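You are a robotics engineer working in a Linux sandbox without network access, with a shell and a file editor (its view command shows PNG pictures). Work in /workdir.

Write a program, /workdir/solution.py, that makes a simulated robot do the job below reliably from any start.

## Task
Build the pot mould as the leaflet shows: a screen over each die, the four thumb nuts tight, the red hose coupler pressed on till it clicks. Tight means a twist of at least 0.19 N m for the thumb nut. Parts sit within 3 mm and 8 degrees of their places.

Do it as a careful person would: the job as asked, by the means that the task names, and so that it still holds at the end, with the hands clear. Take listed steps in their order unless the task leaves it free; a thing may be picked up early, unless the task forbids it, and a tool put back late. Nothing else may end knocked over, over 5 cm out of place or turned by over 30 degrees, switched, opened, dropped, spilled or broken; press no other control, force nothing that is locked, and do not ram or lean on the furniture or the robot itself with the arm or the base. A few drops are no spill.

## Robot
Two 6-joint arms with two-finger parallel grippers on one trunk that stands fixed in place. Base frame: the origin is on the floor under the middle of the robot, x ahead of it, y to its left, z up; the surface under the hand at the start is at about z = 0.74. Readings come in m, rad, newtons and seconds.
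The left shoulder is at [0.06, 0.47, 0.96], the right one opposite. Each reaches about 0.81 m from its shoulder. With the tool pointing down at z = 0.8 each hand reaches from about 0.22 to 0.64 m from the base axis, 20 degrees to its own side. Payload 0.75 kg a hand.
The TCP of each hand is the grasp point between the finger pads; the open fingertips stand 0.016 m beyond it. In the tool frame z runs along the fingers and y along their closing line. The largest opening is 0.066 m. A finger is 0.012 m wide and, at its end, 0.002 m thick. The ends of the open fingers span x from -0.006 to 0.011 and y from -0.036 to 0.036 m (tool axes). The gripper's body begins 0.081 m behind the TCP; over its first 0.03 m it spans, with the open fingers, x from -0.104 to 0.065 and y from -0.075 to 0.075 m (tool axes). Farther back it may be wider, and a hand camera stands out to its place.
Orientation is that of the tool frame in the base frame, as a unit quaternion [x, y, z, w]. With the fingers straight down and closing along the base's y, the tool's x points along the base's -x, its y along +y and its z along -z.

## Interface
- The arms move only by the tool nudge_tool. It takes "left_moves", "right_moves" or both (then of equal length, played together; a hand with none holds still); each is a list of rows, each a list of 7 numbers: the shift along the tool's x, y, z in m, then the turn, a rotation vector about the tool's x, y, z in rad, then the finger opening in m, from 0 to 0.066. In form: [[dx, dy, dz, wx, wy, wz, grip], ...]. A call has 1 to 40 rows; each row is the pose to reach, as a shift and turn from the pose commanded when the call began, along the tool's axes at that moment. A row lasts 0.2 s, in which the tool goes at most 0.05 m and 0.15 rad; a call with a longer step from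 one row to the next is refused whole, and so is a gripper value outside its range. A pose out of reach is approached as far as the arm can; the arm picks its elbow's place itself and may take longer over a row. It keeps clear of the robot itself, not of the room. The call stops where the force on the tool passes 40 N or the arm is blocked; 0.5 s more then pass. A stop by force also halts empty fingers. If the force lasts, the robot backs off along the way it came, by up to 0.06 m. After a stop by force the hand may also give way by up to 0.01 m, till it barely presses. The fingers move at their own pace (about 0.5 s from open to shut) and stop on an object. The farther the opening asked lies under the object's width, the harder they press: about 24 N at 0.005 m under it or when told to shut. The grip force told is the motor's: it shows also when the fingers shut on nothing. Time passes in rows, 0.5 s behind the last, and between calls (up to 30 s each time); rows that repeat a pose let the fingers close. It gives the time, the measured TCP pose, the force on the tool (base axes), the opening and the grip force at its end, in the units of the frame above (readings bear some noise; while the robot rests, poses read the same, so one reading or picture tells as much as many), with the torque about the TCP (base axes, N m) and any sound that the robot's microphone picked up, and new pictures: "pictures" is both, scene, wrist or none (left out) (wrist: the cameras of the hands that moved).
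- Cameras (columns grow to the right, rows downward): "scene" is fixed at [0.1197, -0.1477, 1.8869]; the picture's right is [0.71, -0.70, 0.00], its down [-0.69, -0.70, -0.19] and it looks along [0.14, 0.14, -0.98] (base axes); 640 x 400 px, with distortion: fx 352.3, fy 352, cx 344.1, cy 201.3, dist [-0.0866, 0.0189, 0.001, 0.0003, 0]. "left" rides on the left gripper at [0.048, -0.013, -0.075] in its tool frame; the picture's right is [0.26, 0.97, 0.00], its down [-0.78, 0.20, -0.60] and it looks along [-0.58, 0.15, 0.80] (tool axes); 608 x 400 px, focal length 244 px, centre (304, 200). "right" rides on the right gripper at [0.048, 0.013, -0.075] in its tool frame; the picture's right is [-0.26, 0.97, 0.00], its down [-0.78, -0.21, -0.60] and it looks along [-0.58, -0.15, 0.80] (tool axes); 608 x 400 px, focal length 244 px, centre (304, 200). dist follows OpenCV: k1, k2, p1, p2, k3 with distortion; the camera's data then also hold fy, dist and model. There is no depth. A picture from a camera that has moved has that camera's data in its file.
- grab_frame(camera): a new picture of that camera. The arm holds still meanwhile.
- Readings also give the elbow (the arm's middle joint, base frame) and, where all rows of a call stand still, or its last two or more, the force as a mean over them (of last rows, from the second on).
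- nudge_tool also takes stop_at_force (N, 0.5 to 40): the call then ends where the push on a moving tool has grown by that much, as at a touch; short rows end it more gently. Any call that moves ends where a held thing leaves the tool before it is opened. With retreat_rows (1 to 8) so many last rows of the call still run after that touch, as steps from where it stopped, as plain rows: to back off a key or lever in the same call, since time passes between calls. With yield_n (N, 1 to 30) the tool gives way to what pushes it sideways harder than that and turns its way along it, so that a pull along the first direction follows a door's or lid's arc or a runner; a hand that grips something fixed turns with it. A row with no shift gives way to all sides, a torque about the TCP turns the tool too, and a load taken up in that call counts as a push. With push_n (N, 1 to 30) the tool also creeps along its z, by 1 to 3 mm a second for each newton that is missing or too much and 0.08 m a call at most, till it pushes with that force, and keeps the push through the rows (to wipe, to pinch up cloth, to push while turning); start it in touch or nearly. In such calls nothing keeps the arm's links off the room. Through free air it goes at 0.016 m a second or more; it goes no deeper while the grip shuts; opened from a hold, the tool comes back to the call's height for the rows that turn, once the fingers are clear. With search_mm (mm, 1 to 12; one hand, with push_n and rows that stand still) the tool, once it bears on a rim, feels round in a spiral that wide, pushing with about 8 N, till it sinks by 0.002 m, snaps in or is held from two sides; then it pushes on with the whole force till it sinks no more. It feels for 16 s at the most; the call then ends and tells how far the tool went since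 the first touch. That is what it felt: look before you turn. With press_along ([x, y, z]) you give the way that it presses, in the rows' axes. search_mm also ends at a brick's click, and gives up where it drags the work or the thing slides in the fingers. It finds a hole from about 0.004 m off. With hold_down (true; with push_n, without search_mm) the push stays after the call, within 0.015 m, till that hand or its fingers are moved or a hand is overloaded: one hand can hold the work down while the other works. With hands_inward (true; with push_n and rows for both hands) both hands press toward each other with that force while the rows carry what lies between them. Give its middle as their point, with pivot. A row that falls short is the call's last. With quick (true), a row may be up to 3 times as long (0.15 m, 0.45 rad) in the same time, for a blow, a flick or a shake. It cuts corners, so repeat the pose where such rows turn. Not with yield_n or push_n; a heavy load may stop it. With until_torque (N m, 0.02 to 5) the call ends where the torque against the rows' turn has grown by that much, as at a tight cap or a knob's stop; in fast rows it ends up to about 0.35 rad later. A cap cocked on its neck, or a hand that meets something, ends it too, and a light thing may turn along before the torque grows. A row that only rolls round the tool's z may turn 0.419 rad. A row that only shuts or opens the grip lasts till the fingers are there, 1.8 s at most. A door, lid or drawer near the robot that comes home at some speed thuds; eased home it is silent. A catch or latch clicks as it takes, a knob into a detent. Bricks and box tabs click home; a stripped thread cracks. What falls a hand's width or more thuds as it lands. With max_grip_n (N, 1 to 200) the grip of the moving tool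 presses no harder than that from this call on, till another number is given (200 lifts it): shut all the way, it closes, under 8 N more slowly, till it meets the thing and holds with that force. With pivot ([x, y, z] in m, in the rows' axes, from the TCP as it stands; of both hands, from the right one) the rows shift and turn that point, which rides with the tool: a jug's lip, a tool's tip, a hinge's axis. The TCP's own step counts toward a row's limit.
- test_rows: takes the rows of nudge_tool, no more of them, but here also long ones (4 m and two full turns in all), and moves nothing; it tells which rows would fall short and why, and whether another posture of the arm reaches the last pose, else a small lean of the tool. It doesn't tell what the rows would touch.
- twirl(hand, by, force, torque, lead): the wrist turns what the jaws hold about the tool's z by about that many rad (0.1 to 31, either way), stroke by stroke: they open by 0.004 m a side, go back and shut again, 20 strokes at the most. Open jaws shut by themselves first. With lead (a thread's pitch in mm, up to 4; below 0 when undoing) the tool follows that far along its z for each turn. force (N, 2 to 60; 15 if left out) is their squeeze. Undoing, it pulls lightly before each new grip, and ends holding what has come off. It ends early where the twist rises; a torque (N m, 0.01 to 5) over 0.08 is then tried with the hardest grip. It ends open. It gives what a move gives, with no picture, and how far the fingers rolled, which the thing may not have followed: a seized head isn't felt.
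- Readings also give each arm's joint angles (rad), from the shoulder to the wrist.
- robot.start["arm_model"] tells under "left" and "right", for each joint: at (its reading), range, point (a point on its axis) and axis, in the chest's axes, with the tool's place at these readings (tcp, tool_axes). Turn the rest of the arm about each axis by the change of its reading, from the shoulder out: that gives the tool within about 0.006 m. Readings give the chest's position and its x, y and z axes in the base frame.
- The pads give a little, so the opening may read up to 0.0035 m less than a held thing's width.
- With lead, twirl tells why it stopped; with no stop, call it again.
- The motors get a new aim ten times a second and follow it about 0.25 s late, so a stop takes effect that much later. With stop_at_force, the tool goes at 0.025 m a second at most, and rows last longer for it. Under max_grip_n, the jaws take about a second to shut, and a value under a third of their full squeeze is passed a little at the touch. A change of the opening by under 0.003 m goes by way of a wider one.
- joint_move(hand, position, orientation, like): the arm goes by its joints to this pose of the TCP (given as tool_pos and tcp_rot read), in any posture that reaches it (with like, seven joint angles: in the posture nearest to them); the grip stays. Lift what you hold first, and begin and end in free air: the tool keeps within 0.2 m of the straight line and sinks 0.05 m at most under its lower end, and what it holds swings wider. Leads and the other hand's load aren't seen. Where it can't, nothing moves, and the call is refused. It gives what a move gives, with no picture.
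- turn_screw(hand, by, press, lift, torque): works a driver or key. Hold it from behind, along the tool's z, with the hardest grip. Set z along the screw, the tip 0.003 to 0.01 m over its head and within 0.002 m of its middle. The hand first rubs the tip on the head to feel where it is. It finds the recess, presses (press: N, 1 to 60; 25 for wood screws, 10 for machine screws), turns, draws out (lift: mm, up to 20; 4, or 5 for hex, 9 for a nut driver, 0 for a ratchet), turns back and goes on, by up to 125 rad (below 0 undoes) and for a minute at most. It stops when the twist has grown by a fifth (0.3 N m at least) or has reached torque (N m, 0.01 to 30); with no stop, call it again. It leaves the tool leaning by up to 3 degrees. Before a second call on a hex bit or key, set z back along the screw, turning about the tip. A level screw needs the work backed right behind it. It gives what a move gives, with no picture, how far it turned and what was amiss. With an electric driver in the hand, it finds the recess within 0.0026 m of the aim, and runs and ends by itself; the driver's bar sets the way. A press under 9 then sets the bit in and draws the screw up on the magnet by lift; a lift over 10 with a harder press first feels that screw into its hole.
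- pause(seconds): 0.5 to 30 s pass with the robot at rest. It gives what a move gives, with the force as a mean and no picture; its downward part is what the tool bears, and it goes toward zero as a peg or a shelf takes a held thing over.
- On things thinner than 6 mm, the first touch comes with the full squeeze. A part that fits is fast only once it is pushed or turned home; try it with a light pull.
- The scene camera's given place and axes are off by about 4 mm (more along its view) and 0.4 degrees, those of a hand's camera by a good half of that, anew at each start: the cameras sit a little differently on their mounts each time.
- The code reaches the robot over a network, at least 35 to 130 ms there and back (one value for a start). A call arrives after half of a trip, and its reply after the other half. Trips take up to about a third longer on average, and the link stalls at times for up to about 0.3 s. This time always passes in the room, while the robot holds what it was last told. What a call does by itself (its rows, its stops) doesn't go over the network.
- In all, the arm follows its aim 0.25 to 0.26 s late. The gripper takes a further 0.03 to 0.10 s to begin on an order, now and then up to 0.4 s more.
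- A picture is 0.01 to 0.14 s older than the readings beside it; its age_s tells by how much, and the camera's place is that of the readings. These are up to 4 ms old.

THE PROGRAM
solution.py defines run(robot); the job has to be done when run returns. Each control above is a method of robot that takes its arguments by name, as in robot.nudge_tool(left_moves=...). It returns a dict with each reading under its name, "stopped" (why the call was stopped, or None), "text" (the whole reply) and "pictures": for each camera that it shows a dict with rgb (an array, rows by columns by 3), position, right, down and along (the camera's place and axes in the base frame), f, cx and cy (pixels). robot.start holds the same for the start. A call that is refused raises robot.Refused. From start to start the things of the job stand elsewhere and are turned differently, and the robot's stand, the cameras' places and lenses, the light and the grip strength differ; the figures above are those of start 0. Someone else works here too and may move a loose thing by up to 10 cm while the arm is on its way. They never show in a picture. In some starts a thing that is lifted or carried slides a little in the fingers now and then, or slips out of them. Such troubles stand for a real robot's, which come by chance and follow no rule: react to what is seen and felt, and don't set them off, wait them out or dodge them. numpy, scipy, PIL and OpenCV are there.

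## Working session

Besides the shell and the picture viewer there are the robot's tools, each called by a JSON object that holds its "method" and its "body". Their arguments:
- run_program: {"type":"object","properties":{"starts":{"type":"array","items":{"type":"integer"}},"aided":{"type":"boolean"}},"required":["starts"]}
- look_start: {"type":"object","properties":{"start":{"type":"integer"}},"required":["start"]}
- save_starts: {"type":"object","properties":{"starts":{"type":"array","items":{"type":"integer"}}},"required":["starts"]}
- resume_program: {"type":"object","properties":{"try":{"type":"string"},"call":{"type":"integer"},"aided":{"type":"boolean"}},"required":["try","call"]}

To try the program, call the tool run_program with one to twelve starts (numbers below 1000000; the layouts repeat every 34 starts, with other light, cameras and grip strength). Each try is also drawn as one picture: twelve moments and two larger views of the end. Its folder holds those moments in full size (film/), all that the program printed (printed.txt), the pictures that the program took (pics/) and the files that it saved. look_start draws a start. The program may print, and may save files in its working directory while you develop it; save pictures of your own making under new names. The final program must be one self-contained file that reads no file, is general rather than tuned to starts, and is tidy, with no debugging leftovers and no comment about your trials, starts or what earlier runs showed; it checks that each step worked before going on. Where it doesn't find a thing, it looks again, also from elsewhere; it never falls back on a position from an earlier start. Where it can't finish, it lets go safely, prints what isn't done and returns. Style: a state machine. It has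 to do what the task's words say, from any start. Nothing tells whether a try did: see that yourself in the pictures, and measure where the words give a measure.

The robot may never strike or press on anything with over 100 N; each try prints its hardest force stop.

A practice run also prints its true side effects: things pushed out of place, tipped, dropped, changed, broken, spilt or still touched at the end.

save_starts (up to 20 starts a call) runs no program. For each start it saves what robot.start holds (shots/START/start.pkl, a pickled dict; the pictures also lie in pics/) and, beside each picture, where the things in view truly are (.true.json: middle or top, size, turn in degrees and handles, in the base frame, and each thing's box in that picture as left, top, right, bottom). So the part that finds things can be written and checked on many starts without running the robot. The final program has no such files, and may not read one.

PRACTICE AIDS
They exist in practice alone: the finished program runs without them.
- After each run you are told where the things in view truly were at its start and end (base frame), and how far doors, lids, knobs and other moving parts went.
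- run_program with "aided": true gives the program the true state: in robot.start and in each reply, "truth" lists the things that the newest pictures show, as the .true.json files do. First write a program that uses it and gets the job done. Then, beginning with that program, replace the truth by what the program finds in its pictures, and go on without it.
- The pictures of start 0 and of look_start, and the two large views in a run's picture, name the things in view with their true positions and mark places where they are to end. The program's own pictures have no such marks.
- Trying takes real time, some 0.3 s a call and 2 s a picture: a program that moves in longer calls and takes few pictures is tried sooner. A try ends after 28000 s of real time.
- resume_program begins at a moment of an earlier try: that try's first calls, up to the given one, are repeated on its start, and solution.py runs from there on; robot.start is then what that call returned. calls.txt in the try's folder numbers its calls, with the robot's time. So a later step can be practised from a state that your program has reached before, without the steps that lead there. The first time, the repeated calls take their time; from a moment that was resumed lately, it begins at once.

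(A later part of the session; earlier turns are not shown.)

```bash
cd /workdir && cat src/30_picture.py
```

```text
# ---------------------------------------------------------------------------------------------
# Pictures and edge matching
# ---------------------------------------------------------------------------------------------

class Picture:
    """A picture with its camera's `frame`.

    `blind` marks the pixels of the robot, `known` those of known things, `slabs` the broad faces of
    known things on which a part may lie.
    """

    def __init__(self, data):
        self.rgb = data["rgb"]
        axes = np.array([data["right"], data["down"], data["along"]]).T
        self.frame = pose(data["position"], Rotation.from_matrix(axes).as_matrix())
        self.focal = np.array([data["f"], data.get("fy", data["f"])])
        self.centre = np.array([data["cx"], data["cy"]]) - 0.5
        self.distortion = data.get("dist")
        self.size = np.array(self.rgb.shape[1::-1])
        self.blind = np.zeros(self.rgb.shape[:2], np.uint8)
        self.blind[:3] = self.blind[-3:] = self.blind[:, :3] = self.blind[:, -3:] = 1
        self.known, self.slabs = np.zeros_like(self.blind), np.zeros_like(self.blind)
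        logs = cv2.GaussianBlur(np.log(self.rgb.astype(np.float32) + 25), (0, 0), 0.8)
        self.tones = logs @ np.float32([[1 / 3, 1 / 3, 1 / 3], [0.7, 0, -0.7], [0.5, -1, 0.5]]).T
        self.slopes = [cv2.Sobel(self.tones, cv2.CV_32F, dx, 1 - dx, scale=1 / 8) for dx in (1, 0)]

    def project(self, points):
        """Pixels of points that are given in the camera's frame."""
        flat = points[..., :2] / np.maximum(points[..., 2:], 5 * MM)
        if self.distortion is not None:
            k1, k2, p1, p2, k3 = self.distortion
            x, y = flat[..., 0], flat[..., 1]
            r = np.minimum(x * x + y * y, 2)
            gain = 1 + r * (k1 + r * (k2 + r * k3))
            flat = np.stack([x * gain + 2 * p1 * x * y + p2 * (r + 2 * x * x),
                             y * gain + 2 * p2 * x * y + p1 * (r + 2 * y * y)], -1)
        return flat * self.focal + self.centre

    def pixels(self, points):
        """Pixels of points that are given in the base frame."""
        return self.project(apply(inverse(self.frame), points))

    def cover(self, mask, points, rim=0):
        """Paint the convex hull of points in the camera's frame into the mask."""
        hull = cv2.convexHull(self.project(points).clip(-4000, 4000).round().astype(np.int32))
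        cv2.fillConvexPoly(mask, hull, 1)
        if rim:
            cv2.polylines(mask, [hull], True, 1, 2 * rim)

    @staticmethod
    def sample(image, pixels):
        if not pixels.size:
            return np.zeros(pixels.shape[:-1] + image.shape[2:], image.dtype)
        grid = np.float32(pixels if pixels.ndim == 3 else pixels[None])
        values = cv2.remap(image, grid, None, cv2.INTER_LINEAR, borderMode=cv2.BORDER_REPLICATE)
        return values if pixels.ndim == 3 else values[0]

    def shows(self, pixels):
        return self.sample(self.blind, pixels) == 0

    def contrast(self, pixels, normals):
        """Edge strength across each normal (N, 2) at its row of pixels (N, K, 2)."""
        gx, gy = (self.sample(slope, pixels) for slope in self.slopes)
        nx, ny = np.float32(normals).T[:, :, None, None]
        across, along = gx * nx + gy * ny, gx * ny - gy * nx
        return np.maximum(np.sqrt(np.einsum("ijk,ijk->ij", across, across))
                          - np.sqrt(np.einsum("ijk,ijk->ij", along, along)), 0)

    @cached_property
    def colours(self):
        """Masks of the kit's colours, judged against the table's own colour."""
        grid = np.mgrid[0.3:0.66:0.01, -0.5:0.5:0.01].reshape(2, -1).T
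        spots = self.pixels(np.c_[grid, np.full(len(grid), TABLE)])
        spots = spots[self.sample(self.blind | self.known | self.slabs, spots) == 0]
        table = np.median(self.sample(self.tones, spots) if len(spots) > 50 else self.tones[self.blind == 0], 0)
        light, warm, pink = np.moveaxis(self.tones - table, 2, 0)
        red = (warm > 0.06) & (pink > 0.025 + 0.35 * warm)
        brass = (warm > 0.28) & (pink < 0.1 * warm)
        blue = warm < -0.25
        plain = ~(red | brass | blue)
        busy = np.hypot(self.slopes[0][..., 0], self.slopes[1][..., 0]) > 0.025
        masks = {"red": red, "brass": brass, "blue": blue, "black": plain & (light < -0.36), "busy": busy,
                 "steel": plain & (busy | (light > 0.25) | (light < -0.25) | (pink > 0.013)),
                 "table": (abs(light) < 0.36) & (abs(warm) < 0.035) & (abs(pink) < 0.016)}
        return {name: np.float32(mask & (self.blind == 0)) for name, mask in masks.items()}

    def mask(self, colour):
        """Where a colour shows outside the known things. Slabs count as table; on them steel shows by its edges."""
        mask = self.colours[colour]
        if colour == "steel":
            edges = cv2.morphologyEx(self.colours["busy"] * (self.known == 0), cv2.MORPH_CLOSE, np.ones((19, 19)))
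            mask = np.where(self.slabs, edges, mask)
        return np.maximum(mask, self.slabs * (colour == "table")) * (self.known == 0)


class Contour:
    """The edge points of a shape that a picture can show, for a pose in the camera's frame."""

    def __init__(self, picture, shape, relative, screens=(), most=500):
        self.picture = picture
        samples, outline = shape.edges(inverse(relative)[:3, 3])
        points = apply(relative, samples[:, :3])
        pixels = picture.project(points)
        tangents = (picture.project(points + 1e-5 * samples[:, 3:6] @ relative[:3, :3].T) - pixels) / 1e-5
        scale = np.linalg.norm(tangents, axis=1) + 1e-9
        weights = np.minimum(scale * samples[:, 12] / 3, 1) * np.where(outline, 1, 0.4)
        keep = np.flatnonzero((points[:, 2] > 0.02) & picture.shows(pixels))
        for other, other_relative in screens:
            if len(keep):
                back = inverse(other_relative)
                keep = keep[~other.hides(back[:3, 3], apply(back, points[keep]))]
        self.share = weights[keep].sum() / (weights.sum() + 1e-9)
        stride = len(keep) / most
        if stride > 1:
            keep, weights = keep[(np.arange(most) * stride).astype(int)], weights * stride
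        self.points, self.weights = samples[keep, :3], weights[keep]
        self.normals = np.c_[tangents[keep, 1], -tangents[keep, 0]] / scale[keep, None]
        self.amount = self.weights.sum()

    @classmethod
    def of_lines(cls, picture, lines, relative):
        """A contour made of straight lines (N, 2, 3) that are all in view."""
        contour, count = cls.__new__(cls), 24
        along = np.linspace(0.1, 0.9, count)[:, None]
        tangents = np.diff(picture.project(apply(relative, lines)), axis=1)[:, 0]
        normals = tangents[:, ::-1] * (1, -1) / np.linalg.norm(tangents, axis=1)[:, None]
        contour.picture, contour.normals = picture, np.repeat(normals, count, 0)
        contour.points = np.vstack([a + along * (b - a) for a, b in lines])
        contour.weights, contour.amount = np.ones(len(contour.points)), len(contour.points)
        return contour

    def scores(self, pixels):
        """How well the contour lies on edges for each of K placements (N, K, 2)."""
        contrast = self.picture.contrast(pixels, self.normals)
        return self.weights @ (self.picture.shows(pixels) * contrast / (contrast + 0.03)) / self.amount

    def measure(self, relative, reach):
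        """Each point's distance to the likeliest edge, its weight, and its rate with the pose."""
        points = apply(relative, self.points)
        steps = np.arange(-reach - 1, reach + 1.01, 0.5)
        pixels = self.picture.project(points)[:, None] + self.normals[:, None] * steps[:, None]
        profile = self.picture.contrast(pixels, self.normals)
        inner = profile[:, 2:-2]
        peaks = (inner >= profile[:, 1:-3]) & (inner > profile[:, 3:-1]) & self.picture.shows(pixels[:, 2:-2])
        merit = peaks * inner / (inner + 0.03) * np.exp(-(steps[2:-2] / reach) ** 2)
        best, rows = merit.argmax(1) + 2, np.arange(len(points))
        before, peak, after = (profile[rows, best + k] for k in (-2, 0, 2))
        gaps = steps[best] + np.clip((before - after) / np.minimum(before - 2 * peak + after, -1e-6) / 2, -0.5, 0.5)
        weights = self.weights * (merit.max(1) > 0) * peak ** 2 / (peak ** 2 + 0.012 ** 2)
        pull = np.c_[self.normals, -(self.normals * points[:, :2]).sum(1) / points[:, 2]]
        pull = pull * self.picture.focal[0] / points[:, 2:] @ relative[:3, :3]
        return gaps, weights, np.c_[pull, np.cross(self.points, pull)]

    def equations(self, relative, reach):
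        """Robust normal equations for a nudge of the pose."""
        gaps, weights, rates = self.measure(relative, reach)
        weights = weights / (1 + (gaps / (0.6 * reach)) ** 2) ** 2 / (0.5 * reach) ** 2
        return rates.T @ (rates * weights[:, None]), rates.T @ (weights * gaps)

    def quality(self, relative, all_round=False):
        """The share of the contour that lies on an edge; `all_round`, edges of every direction must do so."""
        gaps, weights, _ = self.measure(relative, 2)
        slack = 0.5 + 0.25 * MM * self.picture.focal[0] / norm(relative[:3, 3])
        matches = weights * np.exp(-0.5 * (gaps / slack) ** 2)
        quality = float(matches.sum() / self.amount)
        if all_round:
            facing = (self.normals @ disc(1, sides=16)[:8].T) ** 4
            return min(quality, 0.2 + ((matches @ facing + quality) / (self.weights @ facing + 1)).min())
        return quality


def fit_alone(picture, shape, frame, covariance, screens=(), reaches=(4, 3, 3, 2, 2, 1.5)):
    """Fit one shape with the camera held fixed. Gives its pose, the quality and the share in view."""
    start = relative = inverse(picture.frame) @ frame
    prior = np.linalg.inv(covariance + 1e-12 * np.eye(6))
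    for count, reach in enumerate(reaches):
        if count % 3 == 0:
            contour = Contour(picture, shape, relative, screens, most=250)
            if contour.amount < 3:
                return frame, 0.0, 0.0
        matrix, vector = contour.equations(relative, reach)
        relative = nudged(relative, np.linalg.solve(matrix + prior, vector - prior @ between(start, relative)))
    return picture.frame @ relative, contour.quality(relative, all_round=True), contour.share


def sweep(picture, shape, frames, offsets, screens=(), keep=1):
    """Try each pose at each offset (base frame) and give the best few poses."""
    found = []
    for frame in frames:
        contour = Contour(picture, shape, inverse(picture.frame) @ frame, screens, most=110)
        if contour.amount > 3 and contour.share > 0.15:
            points = apply(frame, np.vstack([contour.points, contour.points.mean(0)]))
            pixels = picture.pixels(points)[:, None]
            rates = (picture.pixels(points[:, None] + np.eye(3) * 1e-5) - pixels) / 1e-5
            common = np.float32(picture.pixels(points[-1] + offsets) - pixels[-1])
            own = np.float32(offsets) @ np.float32(rates[:-1] - rates[-1])
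            scores = contour.scores(np.float32(pixels[:-1]) + common + own)
            found.append((scores.max(), shifted(frame, *offsets[scores.argmax()])))
    return [frame for _, frame in sorted(found, key=lambda entry: -entry[0])[:keep]]


def level_grid(reach, step):
    line = np.linspace(-reach, reach, 2 * int(np.ceil(reach / step)) + 1)
    return np.stack(np.meshgrid(line, line, [0.0]), -1).reshape(-1, 3)


def freedom(kind, frame, pivot, spread):
    """The covariance of a nudge of a part that may shift, and turn about a pivot, in its parent's axes."""
    root = adjoint(inverse(frame) @ pose(pivot)) * spread
    root[5] *= kind.folds > 0
    return root @ root.T


def resting_freedom(kind, frame, shift, turn=10 * DEG):
    """For a part at rest. One that is not upright may lie a little unevenly, one that is propped very much so."""
    uneven = np.array([1.5 * MM, 3 * DEG, 3 * DEG]) * (4 if kind.propped(frame) else lean_of(frame) > 2 * DEG)
    return freedom(kind, frame, kind.middle(frame), np.r_[shift, shift, uneven, turn])


def held_freedom(kind, frame):
    """For a part between the fingers; `frame` is in the tool's."""
    return freedom(kind, frame, PINCH, np.r_[1.5 * MM, 0.4 * MM, 1.5 * MM, 1 * DEG, 2.5 * DEG, 1 * DEG])


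# ---------------------------------------------------------------------------------------------
# Finding things
# ---------------------------------------------------------------------------------------------

WORK_AREA = np.mgrid[0.16:0.86:0.003, -0.82:0.82:0.003].transpose(1, 2, 0)
BLOBS = {"bar": (5, 35, 0.12), "die": (17, 9, 0.35), "nut": (18, 7, 0.33), "coupler": (7, 6, 0.03),
         "screen": (18, 11, 0.33)}     # height of the colour and blur in mm, least share of it


@dataclass
class Sighting:
    kind: Kind
    frame: np.ndarray
    merit: float


def likeliest(sightings):
    return max(sightings, key=lambda sighting: sighting.merit, default=Sighting(None, None, 0.0))


def find_plate(picture):
    starts = [pose((x, y, TABLE), rot_z(yaw * DEG))
              for x in (0.42, 0.58) for y in (-0.24, -0.08, 0.08, 0.24) for yaw in (-8, -4, 0, 4, 8)]
    fits = [fit_alone(picture, PLATE, frame, resting_freedom(BASE, frame, 10 * MM))
            for frame in sweep(picture, PLATE, starts, level_grid(0.08, 3 * MM), keep=6)]
    frame, quality, _ = max(fits, key=lambda fit: fit[1], default=(None, 0, 0))
    return Sighting(BASE, frame, quality)


def find_leaflet(picture, plate):
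    """The pose of the leaflet's foot, which is somewhere behind the plate."""
    starts = [plate @ pose((0.21, y, 0), rot_z(yaw * DEG)) for y in (-0.16, 0, 0.16) for yaw in range(-21, 22, 3)]
    fits = [fit_alone(picture, LEAFLET, frame, resting_freedom(BASE, frame, 10 * MM))
            for frame in sweep(picture, LEAFLET, starts, level_grid(0.08, 4 * MM), keep=4)]
    frame, quality, _ = max(fits, key=lambda fit: fit[1], default=(None, 0, 0))
    return frame if quality > 0.3 else None


def colour_spots(picture, family):
    """Places on the table where the picture shows the family's colour outside the known things."""
    height, blur, least = BLOBS[family]
    colour = kinds_of(family)[0].colour
    places = np.dstack([WORK_AREA, np.full(WORK_AREA.shape[:2], TABLE + height * MM)])
    pixels = picture.pixels(places)
    plan = picture.sample(picture.mask(colour), pixels)
    hidden = np.float32(picture.known | picture.blind)
    table = picture.sample(np.maximum(picture.mask("table"), 0.5 * hidden), pixels)
    share = cv2.GaussianBlur(plan, (0, 0), blur / 3) - 0.6 * cv2.GaussianBlur(plan, (0, 0), blur)
    peaks = (share > least) & (share == cv2.dilate(share, np.ones((9, 9))))
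    peaks = np.argwhere(peaks & (cv2.GaussianBlur(table, (0, 0), 12) > 0.25))
    peaks = sorted(peaks, key=lambda at: -share[tuple(at)])[:2 * COUNTS[family] + 3]
    return [np.r_[WORK_AREA[tuple(at)], TABLE] for at in peaks]


def colour_merit(picture, kind, frame):
    """How far the part's pixels have its colour, and those round it the table's (0 to 1)."""
    relative = inverse(picture.frame) @ frame
    body, painted = np.zeros_like(picture.blind), np.zeros_like(picture.blind)
    for solid in kind.shape.solids:
        picture.cover(body, apply(relative, solid.corners))
        picture.cover(painted, apply(relative, solid.corners), rim=2)
    free = (picture.blind == 0) & (picture.known == 0)
    inside = (body > 0) & free
    around = (cv2.dilate(painted, np.ones((5, 5))) > painted) & free
    if not inside.any() or not around.any():
        return 0.0
    colour, usual = {"bar": ("blue", 0.55), "coupler": ("red", 0.04), "screen": ("steel", 0.7)}.get(
        kind.family, (kind.colour, 0.85))
    return float(min(picture.mask(colour)[inside].mean() / usual, 1)
                 * min(1.5 * picture.mask("table")[around].mean(), 1))


def with_lookalikes(kind, frames):
    """These poses, and for a bar also those one window farther along, which fit nearly as well."""
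    shifts = COLUMNS if kind.family == "bar" else [0]
    return [frame @ pose((0, shift * MM, 0)) for frame, shift in product(frames, shifts)]
```

```bash
cd /workdir && cat src/40_arm.py
```

```text
# ---------------------------------------------------------------------------------------------
# Arms
# ---------------------------------------------------------------------------------------------

UPPER_ARM, UPPER_KINK, FOREARM, HAND = 0.30586, 0.1961, 0.3, 0.1997
JOINT_LOW = np.array([-3.0, -1.8, 0.36, -3.0, 0.1, -3.03])
JOINT_HIGH = np.array([3.0, 1.215, 3.0, 3.0, 2.18, 3.03])
STIFFNESS = np.array([240.0, 240, 240, 80, 80, 80])     # N m per rad
WIDE = 0.066
DOWN = np.diag([-1.0, 1.0, -1.0])
PINCH = np.array([3.7, 0, 14.5]) * MM       # where the fingertips meet a part, in the tool frame

# How far an arm may differ from its readings: shoulder place and tilt, joint zeros, link lengths,
# sag of the three lifting joints, the hand's seat on the wrist, and a stray that is new in each posture.
STRAY = np.array([0.5 * MM] * 3 + [0.15 * DEG] * 3)
ARM_SPREAD = np.r_[[5 * MM] * 3, [0.003] * 2, 0.012, 0.012, 0.02, 0.04, 0.04, 0.06, [1.5 * MM] * 2,
                   [0.008] * 3, [1.5 * MM] * 3, [0.005] * 2, STRAY]


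class Trouble(Exception):
    """A step did not work out."""


def hand_pose(place, yaw, tilt):
    """The tool with its fingertips at a place, leaning by `tilt` from straight down toward `yaw`."""
    return pose(place, rot_z(yaw) @ rot_y(-tilt) @ DOWN) @ pose(-PINCH)


def hand_angles(frame):
    yaw = np.arctan2(-frame[0, 1], frame[1, 1])
    return yaw, np.arctan2(-frame[2, 0], -frame[2, 2])


def sag(joints):
    """How far the joints hang from their aims."""
    return np.array([0, 0.010 + 0.015 * np.sin(joints[1] + UPPER_KINK), 0.010, 0, 0, 0])


def slack(joints):
    """How far the joints trail their aims."""
    return np.array([0.004, 0, 0, 0.002, 0.003, 0.0045]) + 0.62 * sag(joints)


class Arm:
    """One arm: its calibrated kinematics, its camera and its moves, which are made in joint space.

    `joints` are the angles as read, `aim` the commanded ones. Poses are true ones unless they are
    called nominal.
    """

    def __init__(self, robot, side, belief):
        self.robot, self.side, self.belief = robot, side, belief
        self.sign = 1 if side == "left" else -1
        start = robot.start
        self.shoulder = np.round(np.add(start["chest position"], start["arm_model"][side]["point"][1]), 3)
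        self.mount = pose((0.048, -0.0127 * self.sign, -0.075),
                          rot_z(self.sign * 165.16 * DEG) @ rot_y(36.65 * DEG) @ rot_z(-90 * DEG))
        self.block = belief.add(ARM_SPREAD)
        self.errors = np.zeros(len(ARM_SPREAD))
        self.senses = np.array([-self.sign, 1, 1, -self.sign, 1, -self.sign])
        self.trim = np.zeros(6)
        self.synced = False
        self.held = None
        self.load = 0.0
        self.parked = False
        self.heard = ""
        self.read(start)
        self.aim = self.goal = self.joints
        self.grip = self.opening

    # Kinematics

    def forward(self, joints, errors=None):
        """The tool's pose at these readings: the nominal one, or with the given errors."""
        e = np.zeros(len(ARM_SPREAD)) if errors is None else errors
        q = joints + e[5:11]
        q[[1, 2, 4]] += e[13:16] * np.sin([q[1] + UPPER_KINK, q[1] + q[2], q[1] + q[2] + q[4]])
        turn = rot_of((e[3], e[4], 0)) @ rot_z(q[0])
        elbow = self.shoulder + e[:3] + turn @ rot_y(q[1] + UPPER_KINK)[:, 2] * (UPPER_ARM + e[11])
        turn = turn @ rot_y(q[1] + q[2])
        wrist = pose(elbow + turn[:, 2] * (FOREARM + e[12]), turn @ rot_z(q[3]) @ rot_y(q[4]) @ rot_z(q[5]))
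        return nudged(wrist, np.r_[e[16:19] + HAND * UP, e[19:21], 0] + e[21:])

    def nominal_joints(self, frame):
        """Joint angles for a nominal pose; beyond reach the elbow's bend goes on below zero."""
        wrist = frame[:3, 3] - HAND * frame[:3, 2] - self.shoulder
        cosine = (wrist @ wrist - UPPER_ARM ** 2 - FOREARM ** 2) / (2 * UPPER_ARM * FOREARM)
        bend = np.arccos(np.clip(cosine, -1, 1))
        heading = np.arctan2(wrist[1], wrist[0])
        lift = (np.arctan2(np.hypot(*wrist[:2]), wrist[2])
                - np.arctan2(FOREARM * np.sin(bend), UPPER_ARM + FOREARM * np.cos(bend)))
        m = (rot_z(heading) @ rot_y(lift + bend)).T @ frame[:3, :3]
        return np.array([heading, lift - UPPER_KINK, bend + UPPER_KINK - max(cosine - 1, 0),
                         np.arctan2(m[1, 2], m[0, 2]), np.arccos(np.clip(m[2, 2], -1, 1)),
                         np.arctan2(m[2, 1], -m[2, 0])])

    def solve(self, frame):
        """The readings at which the tool truly has this pose."""
        joints = self.nominal_joints(frame)
        for _ in range(3):
            slip = inverse(self.forward(joints, self.errors)) @ self.forward(joints)
            joints = self.nominal_joints(frame @ slip)
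        return joints

    def jacobian(self, joints):
        """The TCP's velocity and spin (base frame) for each joint's turn."""
        here = self.forward(joints)
        steps = [between(here, self.forward(joints + 1e-5 * unit)) / 1e-5 for unit in np.eye(6)]
        return np.kron(np.eye(2), here[:3, :3]) @ np.array(steps).T

    @property
    def tool(self):
        return self.forward(self.joints, self.errors)

    def camera_frame(self, errors):
        return self.forward(self.joints, errors) @ self.mount

    def heading(self, place):
        return np.arctan2(place[1] - self.shoulder[1], place[0] - self.shoulder[0])

    # Readings

    def read(self, reply):
        joints = np.delete(reply[self.side + "_joint angles"], 2) * self.senses
        miss = reply[self.side + "_tool_pos"] - self.forward(joints)[:3, 3]
        rates = self.jacobian(joints)[:3]
        self.joints = joints + rates.T @ np.linalg.solve(rates @ rates.T + 0.1 * np.eye(3), miss)
        self.opening = min(reply[self.side + "_width"], WIDE)
        self.squeeze = reply[self.side + "_finger_force"]
        self.force = np.array(reply[self.side + "_force"])
        self.moment = np.array(reply[self.side + "_moment"])
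        self.heard += str(reply.get("heard", ""))

    def wait(self):
        self.read(self.robot.pause(seconds=0.5))

    def picture(self):
        """A new picture of the hand's camera with the fingers masked."""
        self.wait()
        picture = Picture(self.robot.grab_frame(camera=self.side)["pictures"][self.side])
        self.errors[-6:] = 0
        self.belief.reset(self.block[-6:], np.diag(STRAY ** 2))
        picture.frame = self.camera_frame(self.errors)
        for piece in FINGER_PIECES:
            for points in both_fingers(piece, self.opening):
                picture.cover(picture.blind, apply(inverse(self.mount), points), rim=4)
        return picture

    def fit_mount(self):
        """Find the camera's place on the hand from the outline of the fingertips. True if it fits."""
        picture = Picture(self.robot.grab_frame(camera=self.side)["pictures"][self.side])
        lines = np.vstack(both_fingers(FINGER_OUTLINE, self.opening))
        contour = Contour.of_lines(picture, lines, inverse(self.mount))
        prior = np.diag(np.array([3 * MM] * 3 + [0.002] * 3) ** -2)
        fits = []
        for offset in level_grid(2 * MM, 2 * MM):
            relative = inverse(self.mount) @ pose(offset)
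            for reach in (8, 8, 6, 6, 4, 4, 3, 2, 2):
                matrix, vector = contour.equations(relative, reach)
                so_far = between(inverse(self.mount), relative)
                relative = nudged(relative, np.linalg.solve(matrix + prior, vector - prior @ so_far))
            fits.append((contour.quality(relative), relative))
        quality, relative = max(fits, key=lambda fit: fit[0])
        log("mount", self.side, "%.2f" % quality, between(self.mount, inverse(relative)) * 1e3)
        if quality > 0.75:
            self.mount = inverse(relative)
        return quality > 0.75

    # Moves

    def divided(self, start, stops, shift, turn):
        """Joint angles that lead from the start through the stops in steps of at most this size."""
        rows = [start]
        for stop in stops:
            frames = [self.forward(joints) for joints in np.linspace(rows[-1], stop, 4)]
            steps = [between(a, b) for a, b in zip(frames, frames[1:])]
            need = 3 * max(max(norm(step[:3]) / shift, norm(step[3:]) / turn) for step in steps)
            rows += list(np.linspace(rows[-1], stop, int(need) + 2)[1:])
        return rows[1:]

    def command(self, aims):
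        """Send these motor aims as rows."""
        aims = self.divided(self.aim, np.clip(aims, JOINT_LOW, JOINT_HIGH), 0.049, 0.148)
        while aims:
            origin, rows = self.forward(self.aim), []
            while aims and len(rows) < 40 and (not rows or norm(rows[-1][3:6]) < 2.6):
                self.aim = aims.pop(0)
                trace(self)
                rows.append([*between(origin, self.forward(self.aim)).tolist(), self.grip])
            reply = self.robot.nudge_tool(**{self.side + "_moves": rows})
            self.read(reply)
            note(self, reply)
            if reply["stopped"] or "out of reach" in reply["text"]:
                self.aim, self.synced = self.joints - sag(self.joints), False
                raise Trouble(f"the {self.side} arm fell short: {reply['stopped'] or 'out of reach'}")

    def sync(self):
        """In free air, command the present pose outright, so that the aim is known exactly."""
        joints = np.clip(self.joints - sag(self.joints), JOINT_LOW, JOINT_HIGH)
        frame = self.forward(joints)
        self.read(self.robot.joint_move(
            hand=self.side, position=frame[:3, 3].tolist(), like=np.insert(joints * self.senses, 2, 0).tolist(),
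            orientation=Rotation.from_matrix(frame[:3, :3]).as_quat().tolist()))
        self.aim, self.synced = joints, True

    def follow(self, goals, pace=1.0, press=0.0):
        """Lead the joints through these readings, allowing for sag, slack and load; press down in N."""
        goals = np.array(self.divided(self.joints, goals, 0.045 * pace, 0.135 * max(pace, 0.5)))
        ways = np.clip(np.diff(goals, axis=0, prepend=[self.joints]) / 0.002, -1, 1)
        self.command([goal - sag(goal) + way * slack(goal) - self.trim
                      + self.jacobian(goal)[2] * (self.load - press) / STIFFNESS for goal, way in zip(goals, ways)])
        self.goal = goals[-1]

    def go(self, *frames, pace=1.0, press=0.0):
        self.follow([self.solve(frame) for frame in frames], pace, press)

    def slide(self, frame, pace):
        """Go to a pose along a straight line."""
        step = between(self.tool, frame)
        shares = np.linspace(0, 1, int(max(norm(step[:3]) / 0.02, norm(step[3:]) / 0.12)) + 2)[1:]
        self.go(*[nudged(self.tool, share * step) for share in shares], pace=pace)

    def learn(self, gain):
        """In free air, trim the aim by part of what the joints fell short."""
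        self.trim = np.clip(self.trim + gain * (self.joints - self.goal), -0.02, 0.02)

    def miss(self, frame):
        return apply(self.tool, PINCH) - apply(frame, PINCH)

    def settle(self, frame, tolerance, tries=4):
        for _ in range(tries):
            self.slide(frame, 0.3)
            self.learn(0.5)
            log("  settle", self.miss(frame) * 1e3)
            if norm(self.miss(frame) * (1, 1, 0.5)) < tolerance:
                break

        self.grip = float(np.clip(opening, 0, WIDE))
        self.command([self.aim])
```

```bash
cd /workdir && cat src/50_world.py
```

```text
# ---------------------------------------------------------------------------------------------
# What is believed about the cameras, the arms and the things
# ---------------------------------------------------------------------------------------------

NEAR = 0.27         # from how far a hand's camera tells the kinds apart for sure
CONVINCING = 0.66   # a fit so good that no freer one is tried


def least_merit(family):
    """How well a part must fit to count as found. Steel stands out little from the table."""
    return 0.43 if family in ("screen", "coupler") else 0.5


class Belief:
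    """The joint covariance of everything that is estimated; each owner keeps its own mean."""

    def __init__(self):
        self.covariance = np.zeros((0, 0))

    def add(self, spread):
        block = np.arange(len(spread)) + len(self.covariance)
        self.covariance = np.pad(self.covariance, (0, len(spread)))
        self.loosen(block, np.diag(np.square(spread)))
        return block

    def loosen(self, block, covariance):
        self.covariance[np.ix_(block, block)] += covariance

    def reset(self, block, covariance):
        self.covariance[block] = self.covariance[:, block] = 0
        self.loosen(block, covariance)


class SceneCamera:
    def __init__(self, robot, belief):
        self.robot = robot
        self.given = Picture(robot.start["pictures"]["scene"]).frame
        self.block = belief.add([4 * MM, 4 * MM, 8 * MM] + [0.35 * DEG] * 3)
        self.errors = np.zeros(6)
        self.held = None

    def camera_frame(self, errors):
        return nudged(self.given, errors)

    def picture(self):
        picture = Picture(self.robot.grab_frame(camera="scene")["pictures"]["scene"])
        picture.frame = self.camera_frame(self.errors)
        return picture


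class Thing:
    """A part. Its `frame` is in the base frame, or in the tool's while an arm holds it."""

    def __init__(self, kind, frame, block):
        self.kind, self.frame, self.block = kind, frame, block
        self.sure = False                   # has its kind been checked from near by?
        self.lead = 0.0                     # by how much that kind has fitted better than the other
        self.strayed = False                # may it have fallen?
        self.slot = None
        self.quality = self.share = 0.0     # in the last picture
        self.failures = 0
        self.misgrasps = []                 # the tool's poses at which taking it has failed

    @property
    def place(self):
        return self.frame[:3, 3]

    @property
    def middle(self):
        return self.kind.middle(self.frame)

    @property
    def propped(self):
        return self.kind.propped(self.frame)

    @property
    def toppled(self):
        return self.kind.toppled(self.frame)


class World:
    """Tracks the things and calibrates arms and cameras on them, with one Kalman filter."""

    def __init__(self, robot):
        self.belief = Belief()
        self.arms = [Arm(robot, side, self.belief) for side in ("left", "right")]
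        self.scene = SceneCamera(robot, self.belief)
        self.things = []
        self.plate = self.leaflet = self.rim = self.table = None
        self.traces = {}        # for each family, where a part of it was last lost

    def add(self, sighting):
        thing = Thing(sighting.kind, sighting.frame, self.belief.add(np.zeros(6)))
        thing.strayed = thing.kind.family in self.traces
        thing.lead = 0.05 * thing.toppled
        self.things.append(thing)
        self.put(thing, sighting.frame, resting_freedom(thing.kind, sighting.frame, 20 * MM))
        return thing

    def put(self, thing, frame, covariance):
        thing.frame = frame
        self.belief.reset(thing.block, covariance)

    def standing(self):
        return [thing for thing in self.things if all(thing is not arm.held for arm in self.arms)]

    def loose(self):
        return [thing for thing in self.standing() if thing is not self.plate and not thing.slot]

    def seat(self, slot):
        return self.plate.frame @ slot.frame

    def mark_table(self):
        """Take the area that the things span as known to be table."""
        feet = np.vstack([apply(thing.frame, thing.kind.shape.corners)[:, :2] for thing in self.standing()])
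        self.rim = cv2.convexHull(np.float32(feet))
        spots = np.insert(WORK_AREA[::5, ::5].reshape(-1, 2), 2, TABLE, axis=1)
        self.table = [spot for spot in spots if self.bears([spot])]

    def bears(self, points):
        return all(cv2.pointPolygonTest(self.rim, (float(x), float(y)), False) > 0 for x, y, _ in points)

    @staticmethod
    def relative(camera, picture, thing):
        return inverse(camera.mount if thing is camera.held else picture.frame) @ thing.frame

    def in_view(self, camera, picture):
        """The things that may show in the picture, with their poses in the camera's frame."""
        found = {}
        for thing in self.standing():
            relative = self.relative(camera, picture, thing)
            corners = apply(relative, thing.kind.shape.corners)
            pixels = picture.project(corners[corners[:, 2] > 0.01])
            if ((pixels > 0) & (pixels < picture.size)).all(1).any():
                found[thing] = relative
        if camera.held:
            found[camera.held] = self.relative(camera, picture, camera.held)
        return found

    @staticmethod
    def screens(view, thing=None):
        """The shapes in view that may hide the thing, or all of them."""
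        def overlaps(other):
            a, b = view[thing][:3, 3], view[other][:3, 3]
            widths = sum(1.3 * np.hypot(t.kind.radius, t.kind.height) / norm(view[t][:3, 3]) for t in (thing, other))
            return norm(a / norm(a) - b / norm(b)) < widths
        return [(other.kind.shape, relative) for other, relative in view.items()
                if other is not thing and (thing is None or overlaps(other))]

    def contours(self, camera, picture):
        view = self.in_view(camera, picture)
        farthest = np.inf if camera is self.scene else 0.5
        found = {}
        for thing, relative in view.items():
            if norm(relative[:3, 3]) < farthest:
                contour = Contour(picture, thing.kind.shape, relative, self.screens(view, thing))
                if contour.amount > 6:
                    found[thing] = contour
        return found

    def turned_onto_edges(self, camera, picture, reach):
        """Camera poses, turned by up to `reach`, at which the contours lie best on edges."""
        contours = self.contours(camera, picture)
        shifts = np.float32(level_grid(reach * picture.focal[0], 2)[:, :2])
        side = round(len(shifts) ** 0.5)
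        found = []
        for roll in level_grid(reach, 1.2 * DEG)[:, 0][:2 * int(np.ceil(reach / (1.2 * DEG))) + 1]:
            frame, total = picture.frame @ pose(rot=rot_z(roll)), np.zeros(len(shifts))
            for thing, contour in contours.items():
                if thing is not camera.held:
                    pixels = np.float32(picture.project(apply(inverse(frame) @ thing.frame, contour.points)))
                    flat = np.float32((pixels - picture.centre) / picture.focal)
                    moved = pixels[:, None] + shifts + flat[:, None] * (flat @ shifts.T)[..., None]
                    total += contour.scores(moved) * contour.amount
            total = cv2.GaussianBlur(total.reshape(side, side), (0, 0), 1).ravel()
            right, down = shifts[total.argmax()] / picture.focal
            found.append((total.max(), frame @ pose(rot=rot_of((down, -right, 0)))))
        return [frame for _, frame in sorted(found, key=lambda entry: -entry[0])[:3]]

    def camera_rates(self, camera):
        """How the camera's pose changes with each entry of the belief."""
        frame = camera.camera_frame(camera.errors)
        rates = np.zeros((6, len(self.belief.covariance)))
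        for index, unit in zip(camera.block, np.eye(len(camera.block))):
            rates[:, index] = between(frame, camera.camera_frame(camera.errors + 1e-5 * unit)) / 1e-5
        return rates

    def turn_doubt(self, camera):
        """How far the camera may be turned from its believed pose, seen from the plate."""
        frame = camera.camera_frame(camera.errors)
        rates = self.camera_rates(camera)[3:]
        rates[:, self.plate.block[3:]] -= frame[:3, :3].T @ self.plate.frame[:3, :3]
        return np.sqrt(np.linalg.eigvalsh(rates @ self.belief.covariance @ rates.T)[-1])

    def update(self, camera, picture):
        """Fit all that is believed to the picture."""
        for thing in self.things:
            thing.quality = thing.share = 0.0
        frame = picture.frame = camera.camera_frame(camera.errors)
        covariance, rates, doubt = self.belief.covariance, self.camera_rates(camera), self.turn_doubt(camera)
        starts = [frame]
        if doubt > 0.6 * DEG and camera is not self.scene:
            starts += self.turned_onto_edges(camera, picture, min(3 * doubt, 10 * DEG))
        gain = covariance @ rates.T @ np.linalg.inv(rates @ covariance @ rates.T)
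        fits = [Fit(self, camera, picture, rates, gain @ between(frame, start)) for start in starts]
        max(fits, key=lambda fit: fit.merit).commit()

    def screens_of(self, camera, picture, thing):
        return self.screens({**self.in_view(camera, picture), thing: self.relative(camera, picture, thing)}, thing)

    def seek_held(self, arm, picture):
        """Find the held part in the picture, also if it has slid, swung or twisted in the fingers."""
        thing, tool = arm.held, picture.frame @ inverse(arm.mount)
        shape, covariance = thing.kind.shape, held_freedom(thing.kind, thing.frame)
        frame, quality, _ = fit_alone(picture, shape, tool @ thing.frame, covariance)
        starts = [tool @ turned(thing.frame, PINCH, rot_y(swing * DEG))
                  for swing in range(-24, 25, 3 if thing.kind.family == "bar" else 8)]
        if thing.kind.folds == 4 and abs(thing.frame[1, :2]).min() > 0.1:
            starts += [tool @ thing.frame @ pose(rot=rot_z(twist * DEG)) for twist in range(-45, 45, 3)]
        offsets = level_grid(10 * MM, 1 * MM)[:, (0, 2, 1)] @ tool[:3, :3].T
        fits = [fit_alone(picture, shape, start, held_freedom(thing.kind, inverse(tool) @ start))
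                for start in sweep(picture, shape, starts, offsets, keep=3)]
        frame, best, _ = max(fits + [(frame, quality + 0.08, 1)], key=lambda fit: fit[1])
        moved = between(tool @ thing.frame, frame)
        log("  held", thing.kind.name, "%.2f" % quality, ["%.2f" % f[1] for f in fits], moved * 1e3)
        if best <= Fit.GOOD:
            return False
        if best > quality + 0.08 or norm(moved[:3]) > 1.5 * MM:
            self.put(thing, inverse(tool) @ frame, held_freedom(thing.kind, inverse(tool) @ frame))
        else:
            self.belief.loosen(thing.block, covariance / 16)
        return True

    def gaps(self, points, but=None):
        """How far each point is, at least, from the things that stand about."""
        gaps = np.full(len(points), 0.03)
        for thing in self.standing():
            near = np.hypot(*(points - thing.middle).T[:2]) < thing.kind.radius + 0.04
            if thing is not but and near.any():
                gaps[near] = np.minimum(gaps[near], thing.kind.shape.gaps(apply(inverse(thing.frame), points[near])))
        return gaps

    def proppings(self, picture, kind, frame, thing):
        """The poses, along the line of sight through `frame`, in which a part comes to touch another thing."""
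        middle, rots = kind.middle(frame), np.array(kind.tumbles(frame))
        sight = (middle - picture.frame[:3, 3]) / norm(middle - picture.frame[:3, 3])
        outline = kind.shape.samples[::len(kind.shape.samples) // 90, :3] - kind.height / 2 * UP
        points, middles = outline @ rots.transpose(0, 2, 1), np.tile(middle - 0.08 * sight, (len(rots), 1))
        for _ in range(8):
            placed = points + middles[:, None]
            gaps = self.gaps(placed.reshape(-1, 3), thing).reshape(len(rots), -1).min(1)
            middles += np.outer(np.minimum(gaps, placed[..., 2].min(1) - TABLE), sight)
        return [pose(middle, rot) @ pose(-kind.height / 2 * UP)
                for middle, rot, gap in zip(middles, rots, gaps) if gap < 15 * MM]

    def likelihood(self, kind, frame, thing):
        """How readily a part is believed to be of this kind and to lie so. A freer fit has to be a better one."""
        others = [other for other in self.things if other.kind is kind and other is not thing]
        count = COUNTS[kind.family] / len(kinds_of(kind.family))
        if sum(other.slot is not None for other in others) >= count:
            return 0.0
        credit = 0.9 if sum(other.sure for other in others) >= count else 1.0
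        if not kind.propped(frame):
            return credit * (0.92 if kind.toppled(frame) else 1.0)
        points = apply(frame, kind.shape.samples[::3, :3])
        touches = abs(self.gaps(points, thing).min()) < 6 * MM and points[:, 2].min() > TABLE - 6 * MM
        return credit * (0.85 if touches else 0.6)

    def matches(self, picture, kind, starts, offsets, screens, least_share, thing=None):
        """The sightings that come of fitting a part from the best in each stretch of these poses."""
        stretches = np.array_split(starts, 1 if kind.family == "bar" else min(1 + len(starts) // 12, 5))
        starts = [frame for stretch in stretches for frame in sweep(picture, kind.shape, stretch, offsets, screens, 2)]
        for frame in with_lookalikes(kind, starts):
            for reaches in [(8, 6, 5, 5, 4, 4)] * int(kind.propped(frame)) + [(4, 3, 3, 2, 2, 1.5)]:
                frame, quality, share = fit_alone(
                    picture, kind.shape, frame, resting_freedom(kind, frame, 8 * MM), screens, reaches)
            yield Sighting(kind, frame, quality * min(share / least_share, 1) * self.likelihood(kind, frame, thing))

    def seek_standing(self, camera, picture, thing):
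        """Find a loose part in the picture round its believed pose, and tell round from square."""
        def attempt(kind, starts):
            for fit in self.matches(picture, kind, starts, offsets, screens, 0.3, thing):
                fit.merit -= thing.lead * (kind is not thing.kind)
                fits[kind] = likeliest([fits[kind], fit])
        screens, offsets = self.screens_of(camera, picture, thing), level_grid(15 * MM, 1.25 * MM)
        fits = {kind: Sighting(kind, thing.frame, 0.0) for kind in kinds_of(thing.kind.family)}
        for kind in fits:
            yaws = range(-4, 5) if kind.folds == 2 else range(-45, 45, 9) if kind.folds else [0]
            attempt(kind, [turned(thing.frame, thing.middle, rot_z(yaw * DEG)) for yaw in yaws])
            if thing.toppled or thing.propped or thing.strayed and not thing.sure:
                attempt(kind, kind.rests(np.r_[thing.middle[:2], TABLE], toppled=True))
        if (thing.strayed or thing.propped) and likeliest(fits.values()).merit < CONVINCING:
            offsets = level_grid(14 * MM, 2 * MM)
            for kind in fits:
                attempt(kind, self.proppings(picture, kind, thing.frame, thing))
        best = likeliest(fits.values())
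        log("  seek", thing.kind.name, ["%s%.0f %.2f" % (f.kind.name[0], lean_of(f.frame) / DEG, f.merit) for f in fits.values()], (best.kind.middle(best.frame) - thing.middle) * 1e3, "PROPPED" * int(best.kind.propped(best.frame)))
        if best.merit < least_merit(best.kind.family):
            return False
        thing.kind, thing.sure = best.kind, norm(thing.place - picture.frame[:3, 3]) < NEAR
        thing.lead = min(best.merit - min(fit.merit for fit in fits.values()), 0.08)
        self.put(thing, best.frame, resting_freedom(best.kind, best.frame, 8 * MM))
        return True

    def lacking(self):
        """The families of which not all parts are known."""
        return [family for family, count in COUNTS.items()
                if sum(thing.kind.family == family for thing in self.things) < count]

    def forget(self, thing, place):
        """Give up a part that is not where it was believed to be; `place` is where to look first."""
        log("FORGET", thing.kind.name, place)
        self.things.remove(thing)
        self.traces[thing.kind.family] = place

    def review(self, camera, picture):
        """Check the loose parts nearby whose kind is not sure or that did not show. True if any was found."""
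        found = False
        for thing in self.loose():
            poor = thing.quality < Fit.GOOD
            near = norm(thing.place - picture.frame[:3, 3]) < NEAR + 0.08 * poor
            if near and thing.share > 0.6 and (poor or not thing.sure):
                if self.seek_standing(camera, picture, thing):
                    found = True
                elif thing.quality < 0.3:
                    self.forget(thing, thing.middle)
        return found

    @staticmethod
    def unexplained(picture, view, family, anywhere):
        """The picture with the known things marked; if the family may lie `anywhere`, of slabs only the edges."""
        marked = copy(picture)
        marked.blind, marked.known, marked.slabs = picture.blind.copy(), picture.known.copy(), picture.slabs.copy()
        for thing, relative in view.items():
            broad = anywhere and thing.kind.family in {"plate", "bar"} - {family}
            for solid in thing.kind.shape.solids:
                mask = marked.slabs if broad and solid.radius > 30 * MM else marked.known
                picture.cover(mask, apply(relative, solid.corners), rim=1)
            if broad and family == "screen":
                edges = Contour(picture, thing.kind.shape, relative, most=2000).points
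                for pixel in picture.project(apply(relative, edges)).round().astype(int):
                    cv2.circle(marked.blind, pixel.tolist(), 3, 1, -1)
        return marked

    def identify(self, picture, family, place, screens, anywhere):
        """The part of the family that best explains the picture near a place on the table."""
        def attempt(kind, starts):
            return [replace(fit, merit=fit.merit * colour_merit(picture, kind, fit.frame))
                    for fit in self.matches(picture, kind, starts, offsets, screens * (family != "bar"), 0.6)]
        pixel, toppled = norm(place - picture.frame[:3, 3]) / picture.focal[0], family in self.traces
        offsets = level_grid(0.1, 4 * MM) if family == "bar" else level_grid(16 * MM, min(3 * pixel, 2 * MM))
        fits = [fit for kind in kinds_of(family) for fit in attempt(kind, kind.rests(place, toppled))]
        if anywhere and likeliest(fits).merit < CONVINCING:
            frame = likeliest(fits).frame if family == "bar" and fits else pose(place)
            offsets = offsets[abs(offsets).max(1) < 0.05]
            for kind in kinds_of(family):
                fits += attempt(kind, self.proppings(picture, kind, frame, None))
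        return likeliest(fits)

    def sightings(self, camera, picture, family, anywhere):
        """What may be parts of the family, the likeliest first: on the table or, `anywhere`, on other things too."""
        view = self.in_view(camera, picture)
        picture = self.unexplained(picture, view, family, anywhere)
        found = []
        for spot in colour_spots(picture, family)[:5 if family in self.traces else None]:
            distance = norm(spot - picture.frame[:3, 3])
            if camera is self.scene or distance < 0.5:
                found.append(self.identify(picture, family, spot, self.screens(view),
                                           anywhere and (distance < 0.35 or family == "bar")))
        return sorted((sighting for sighting in found if sighting.merit), key=lambda sighting: -sighting.merit)

    def discover(self, camera, picture, anywhere):
        """Add the missing parts that the picture shows. True if there are any."""
        count = len(self.things)
        for family in self.lacking():
            for sighting in self.sightings(camera, picture, family, anywhere and family in self.traces):
                least = 0.36 if camera is self.scene else least_merit(family)
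                least += 0.05 * sighting.kind.propped(sighting.frame)
                gap = min(norm(sighting.kind.middle(sighting.frame) - thing.middle) for thing in self.standing())
                log("sighted", sighting.kind.name, fmt(sighting.frame), "%.2f" % sighting.merit) if sighting.merit > 0.25 else None
                if sighting.merit > least and gap > (0.05 if family == "bar" else 0.022) and family in self.lacking():
                    self.add(sighting)
        return len(self.things) > count

    def look(self, camera, thing=None, anywhere=False):
        """Take a picture and learn from it. With a thing: search for it, and tell if it was found."""
        picture = camera.picture()
        found = thing is not None and (self.seek_held(camera, picture) if thing is camera.held
                                       else self.seek_standing(camera, picture, thing))
        if thing in self.loose() and not found:
            self.forget(thing, thing.middle)
        self.update(camera, picture)
        if camera is self.scene or self.turn_doubt(camera) < 0.3 * DEG:
            reviewed = camera is not self.scene and self.review(camera, picture)
            if self.discover(camera, picture, anywhere) or reviewed:
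                self.update(camera, picture)
        record(self, camera, picture)
        return found and thing in self.things


class Fit:
    """One attempt to explain a picture by a change of all that the world believes."""

    GOOD = 0.4

    def __init__(self, world, camera, picture, camera_rates, change):
        self.world, self.camera, self.picture, self.change = world, camera, picture, change
        picture.frame = self.camera_frame()
        self.contours = world.contours(camera, picture)
        self.rates = {}
        for thing in self.contours:
            rates = -adjoint(inverse(thing.frame) @ picture.frame) @ camera_rates * (thing is not camera.held)
            rates[:, thing.block] = np.eye(6)
            self.rates[thing] = rates
        self.used = list(self.contours)
        for reach in (3, 2) if camera is world.scene else (8, 6, 5, 4, 3, 3, 2):
            self.step(reach)
        self.judge()
        self.used = [thing for thing in self.contours if self.qualities[thing] > self.GOOD * self.leniency(thing)]
        for reach in (2, 1.5):
            self.step(reach)
        self.judge()

    def leniency(self, thing):
        return 0.6 if thing is self.world.plate else 1.0

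    def camera_frame(self):
        return self.camera.camera_frame(self.camera.errors + self.change[self.camera.block])

    def relatives(self, things):
        eye = inverse(self.camera_frame())
        return [(thing, (inverse(self.camera.mount) if thing is self.camera.held else eye)
                 @ nudged(thing.frame, self.change[thing.block])) for thing in things]

    def step(self, reach):
        covariance = self.world.belief.covariance
        self.information, pull = np.zeros_like(covariance), np.zeros(len(covariance))
        for thing, relative in self.relatives(self.used):
            matrix, vector = self.contours[thing].equations(relative, reach)
            rates = self.rates[thing]
            bias = 0.15 * MM + 0.15 * norm(relative[:3, 3]) / self.picture.focal[0]
            sight = relative[:3, :3].T @ relative[:3, 3] / thing.kind.radius
            doubt = np.diag([bias] * 3 + [bias / thing.kind.radius] * 3) ** 2
            doubt[:3, :3] += np.outer(sight, sight) * (bias * 0.7) ** 2
            discount = rates.T @ np.linalg.inv(np.eye(6) + matrix @ doubt)
            self.information += discount @ matrix @ rates
            pull += discount @ (vector + matrix @ rates @ self.change)
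        self.change = np.linalg.solve(np.eye(len(pull)) + covariance @ self.information, covariance @ pull)

    def judge(self):
        self.qualities = {thing: self.contours[thing].quality(relative)
                          for thing, relative in self.relatives(self.contours)}
        amounts = [contour.amount for contour in self.contours.values()]
        self.merit = float(np.dot(amounts, list(self.qualities.values())) / (sum(amounts) + 5))

    def commit(self):
        belief = self.world.belief
        trace(None, self.merit)
        for thing, contour in self.contours.items():
            thing.quality, thing.share = self.qualities[thing], contour.share
        self.picture.frame = self.camera_frame()
        for owner in (*self.world.arms, self.world.scene):
            owner.errors = owner.errors + self.change[owner.block]
        for thing in self.world.things:
            thing.frame = nudged(thing.frame, self.change[thing.block])
        after = np.linalg.solve(np.eye(len(self.change)) + belief.covariance @ self.information, belief.covariance)
        belief.covariance = (after + after.T) / 2
```

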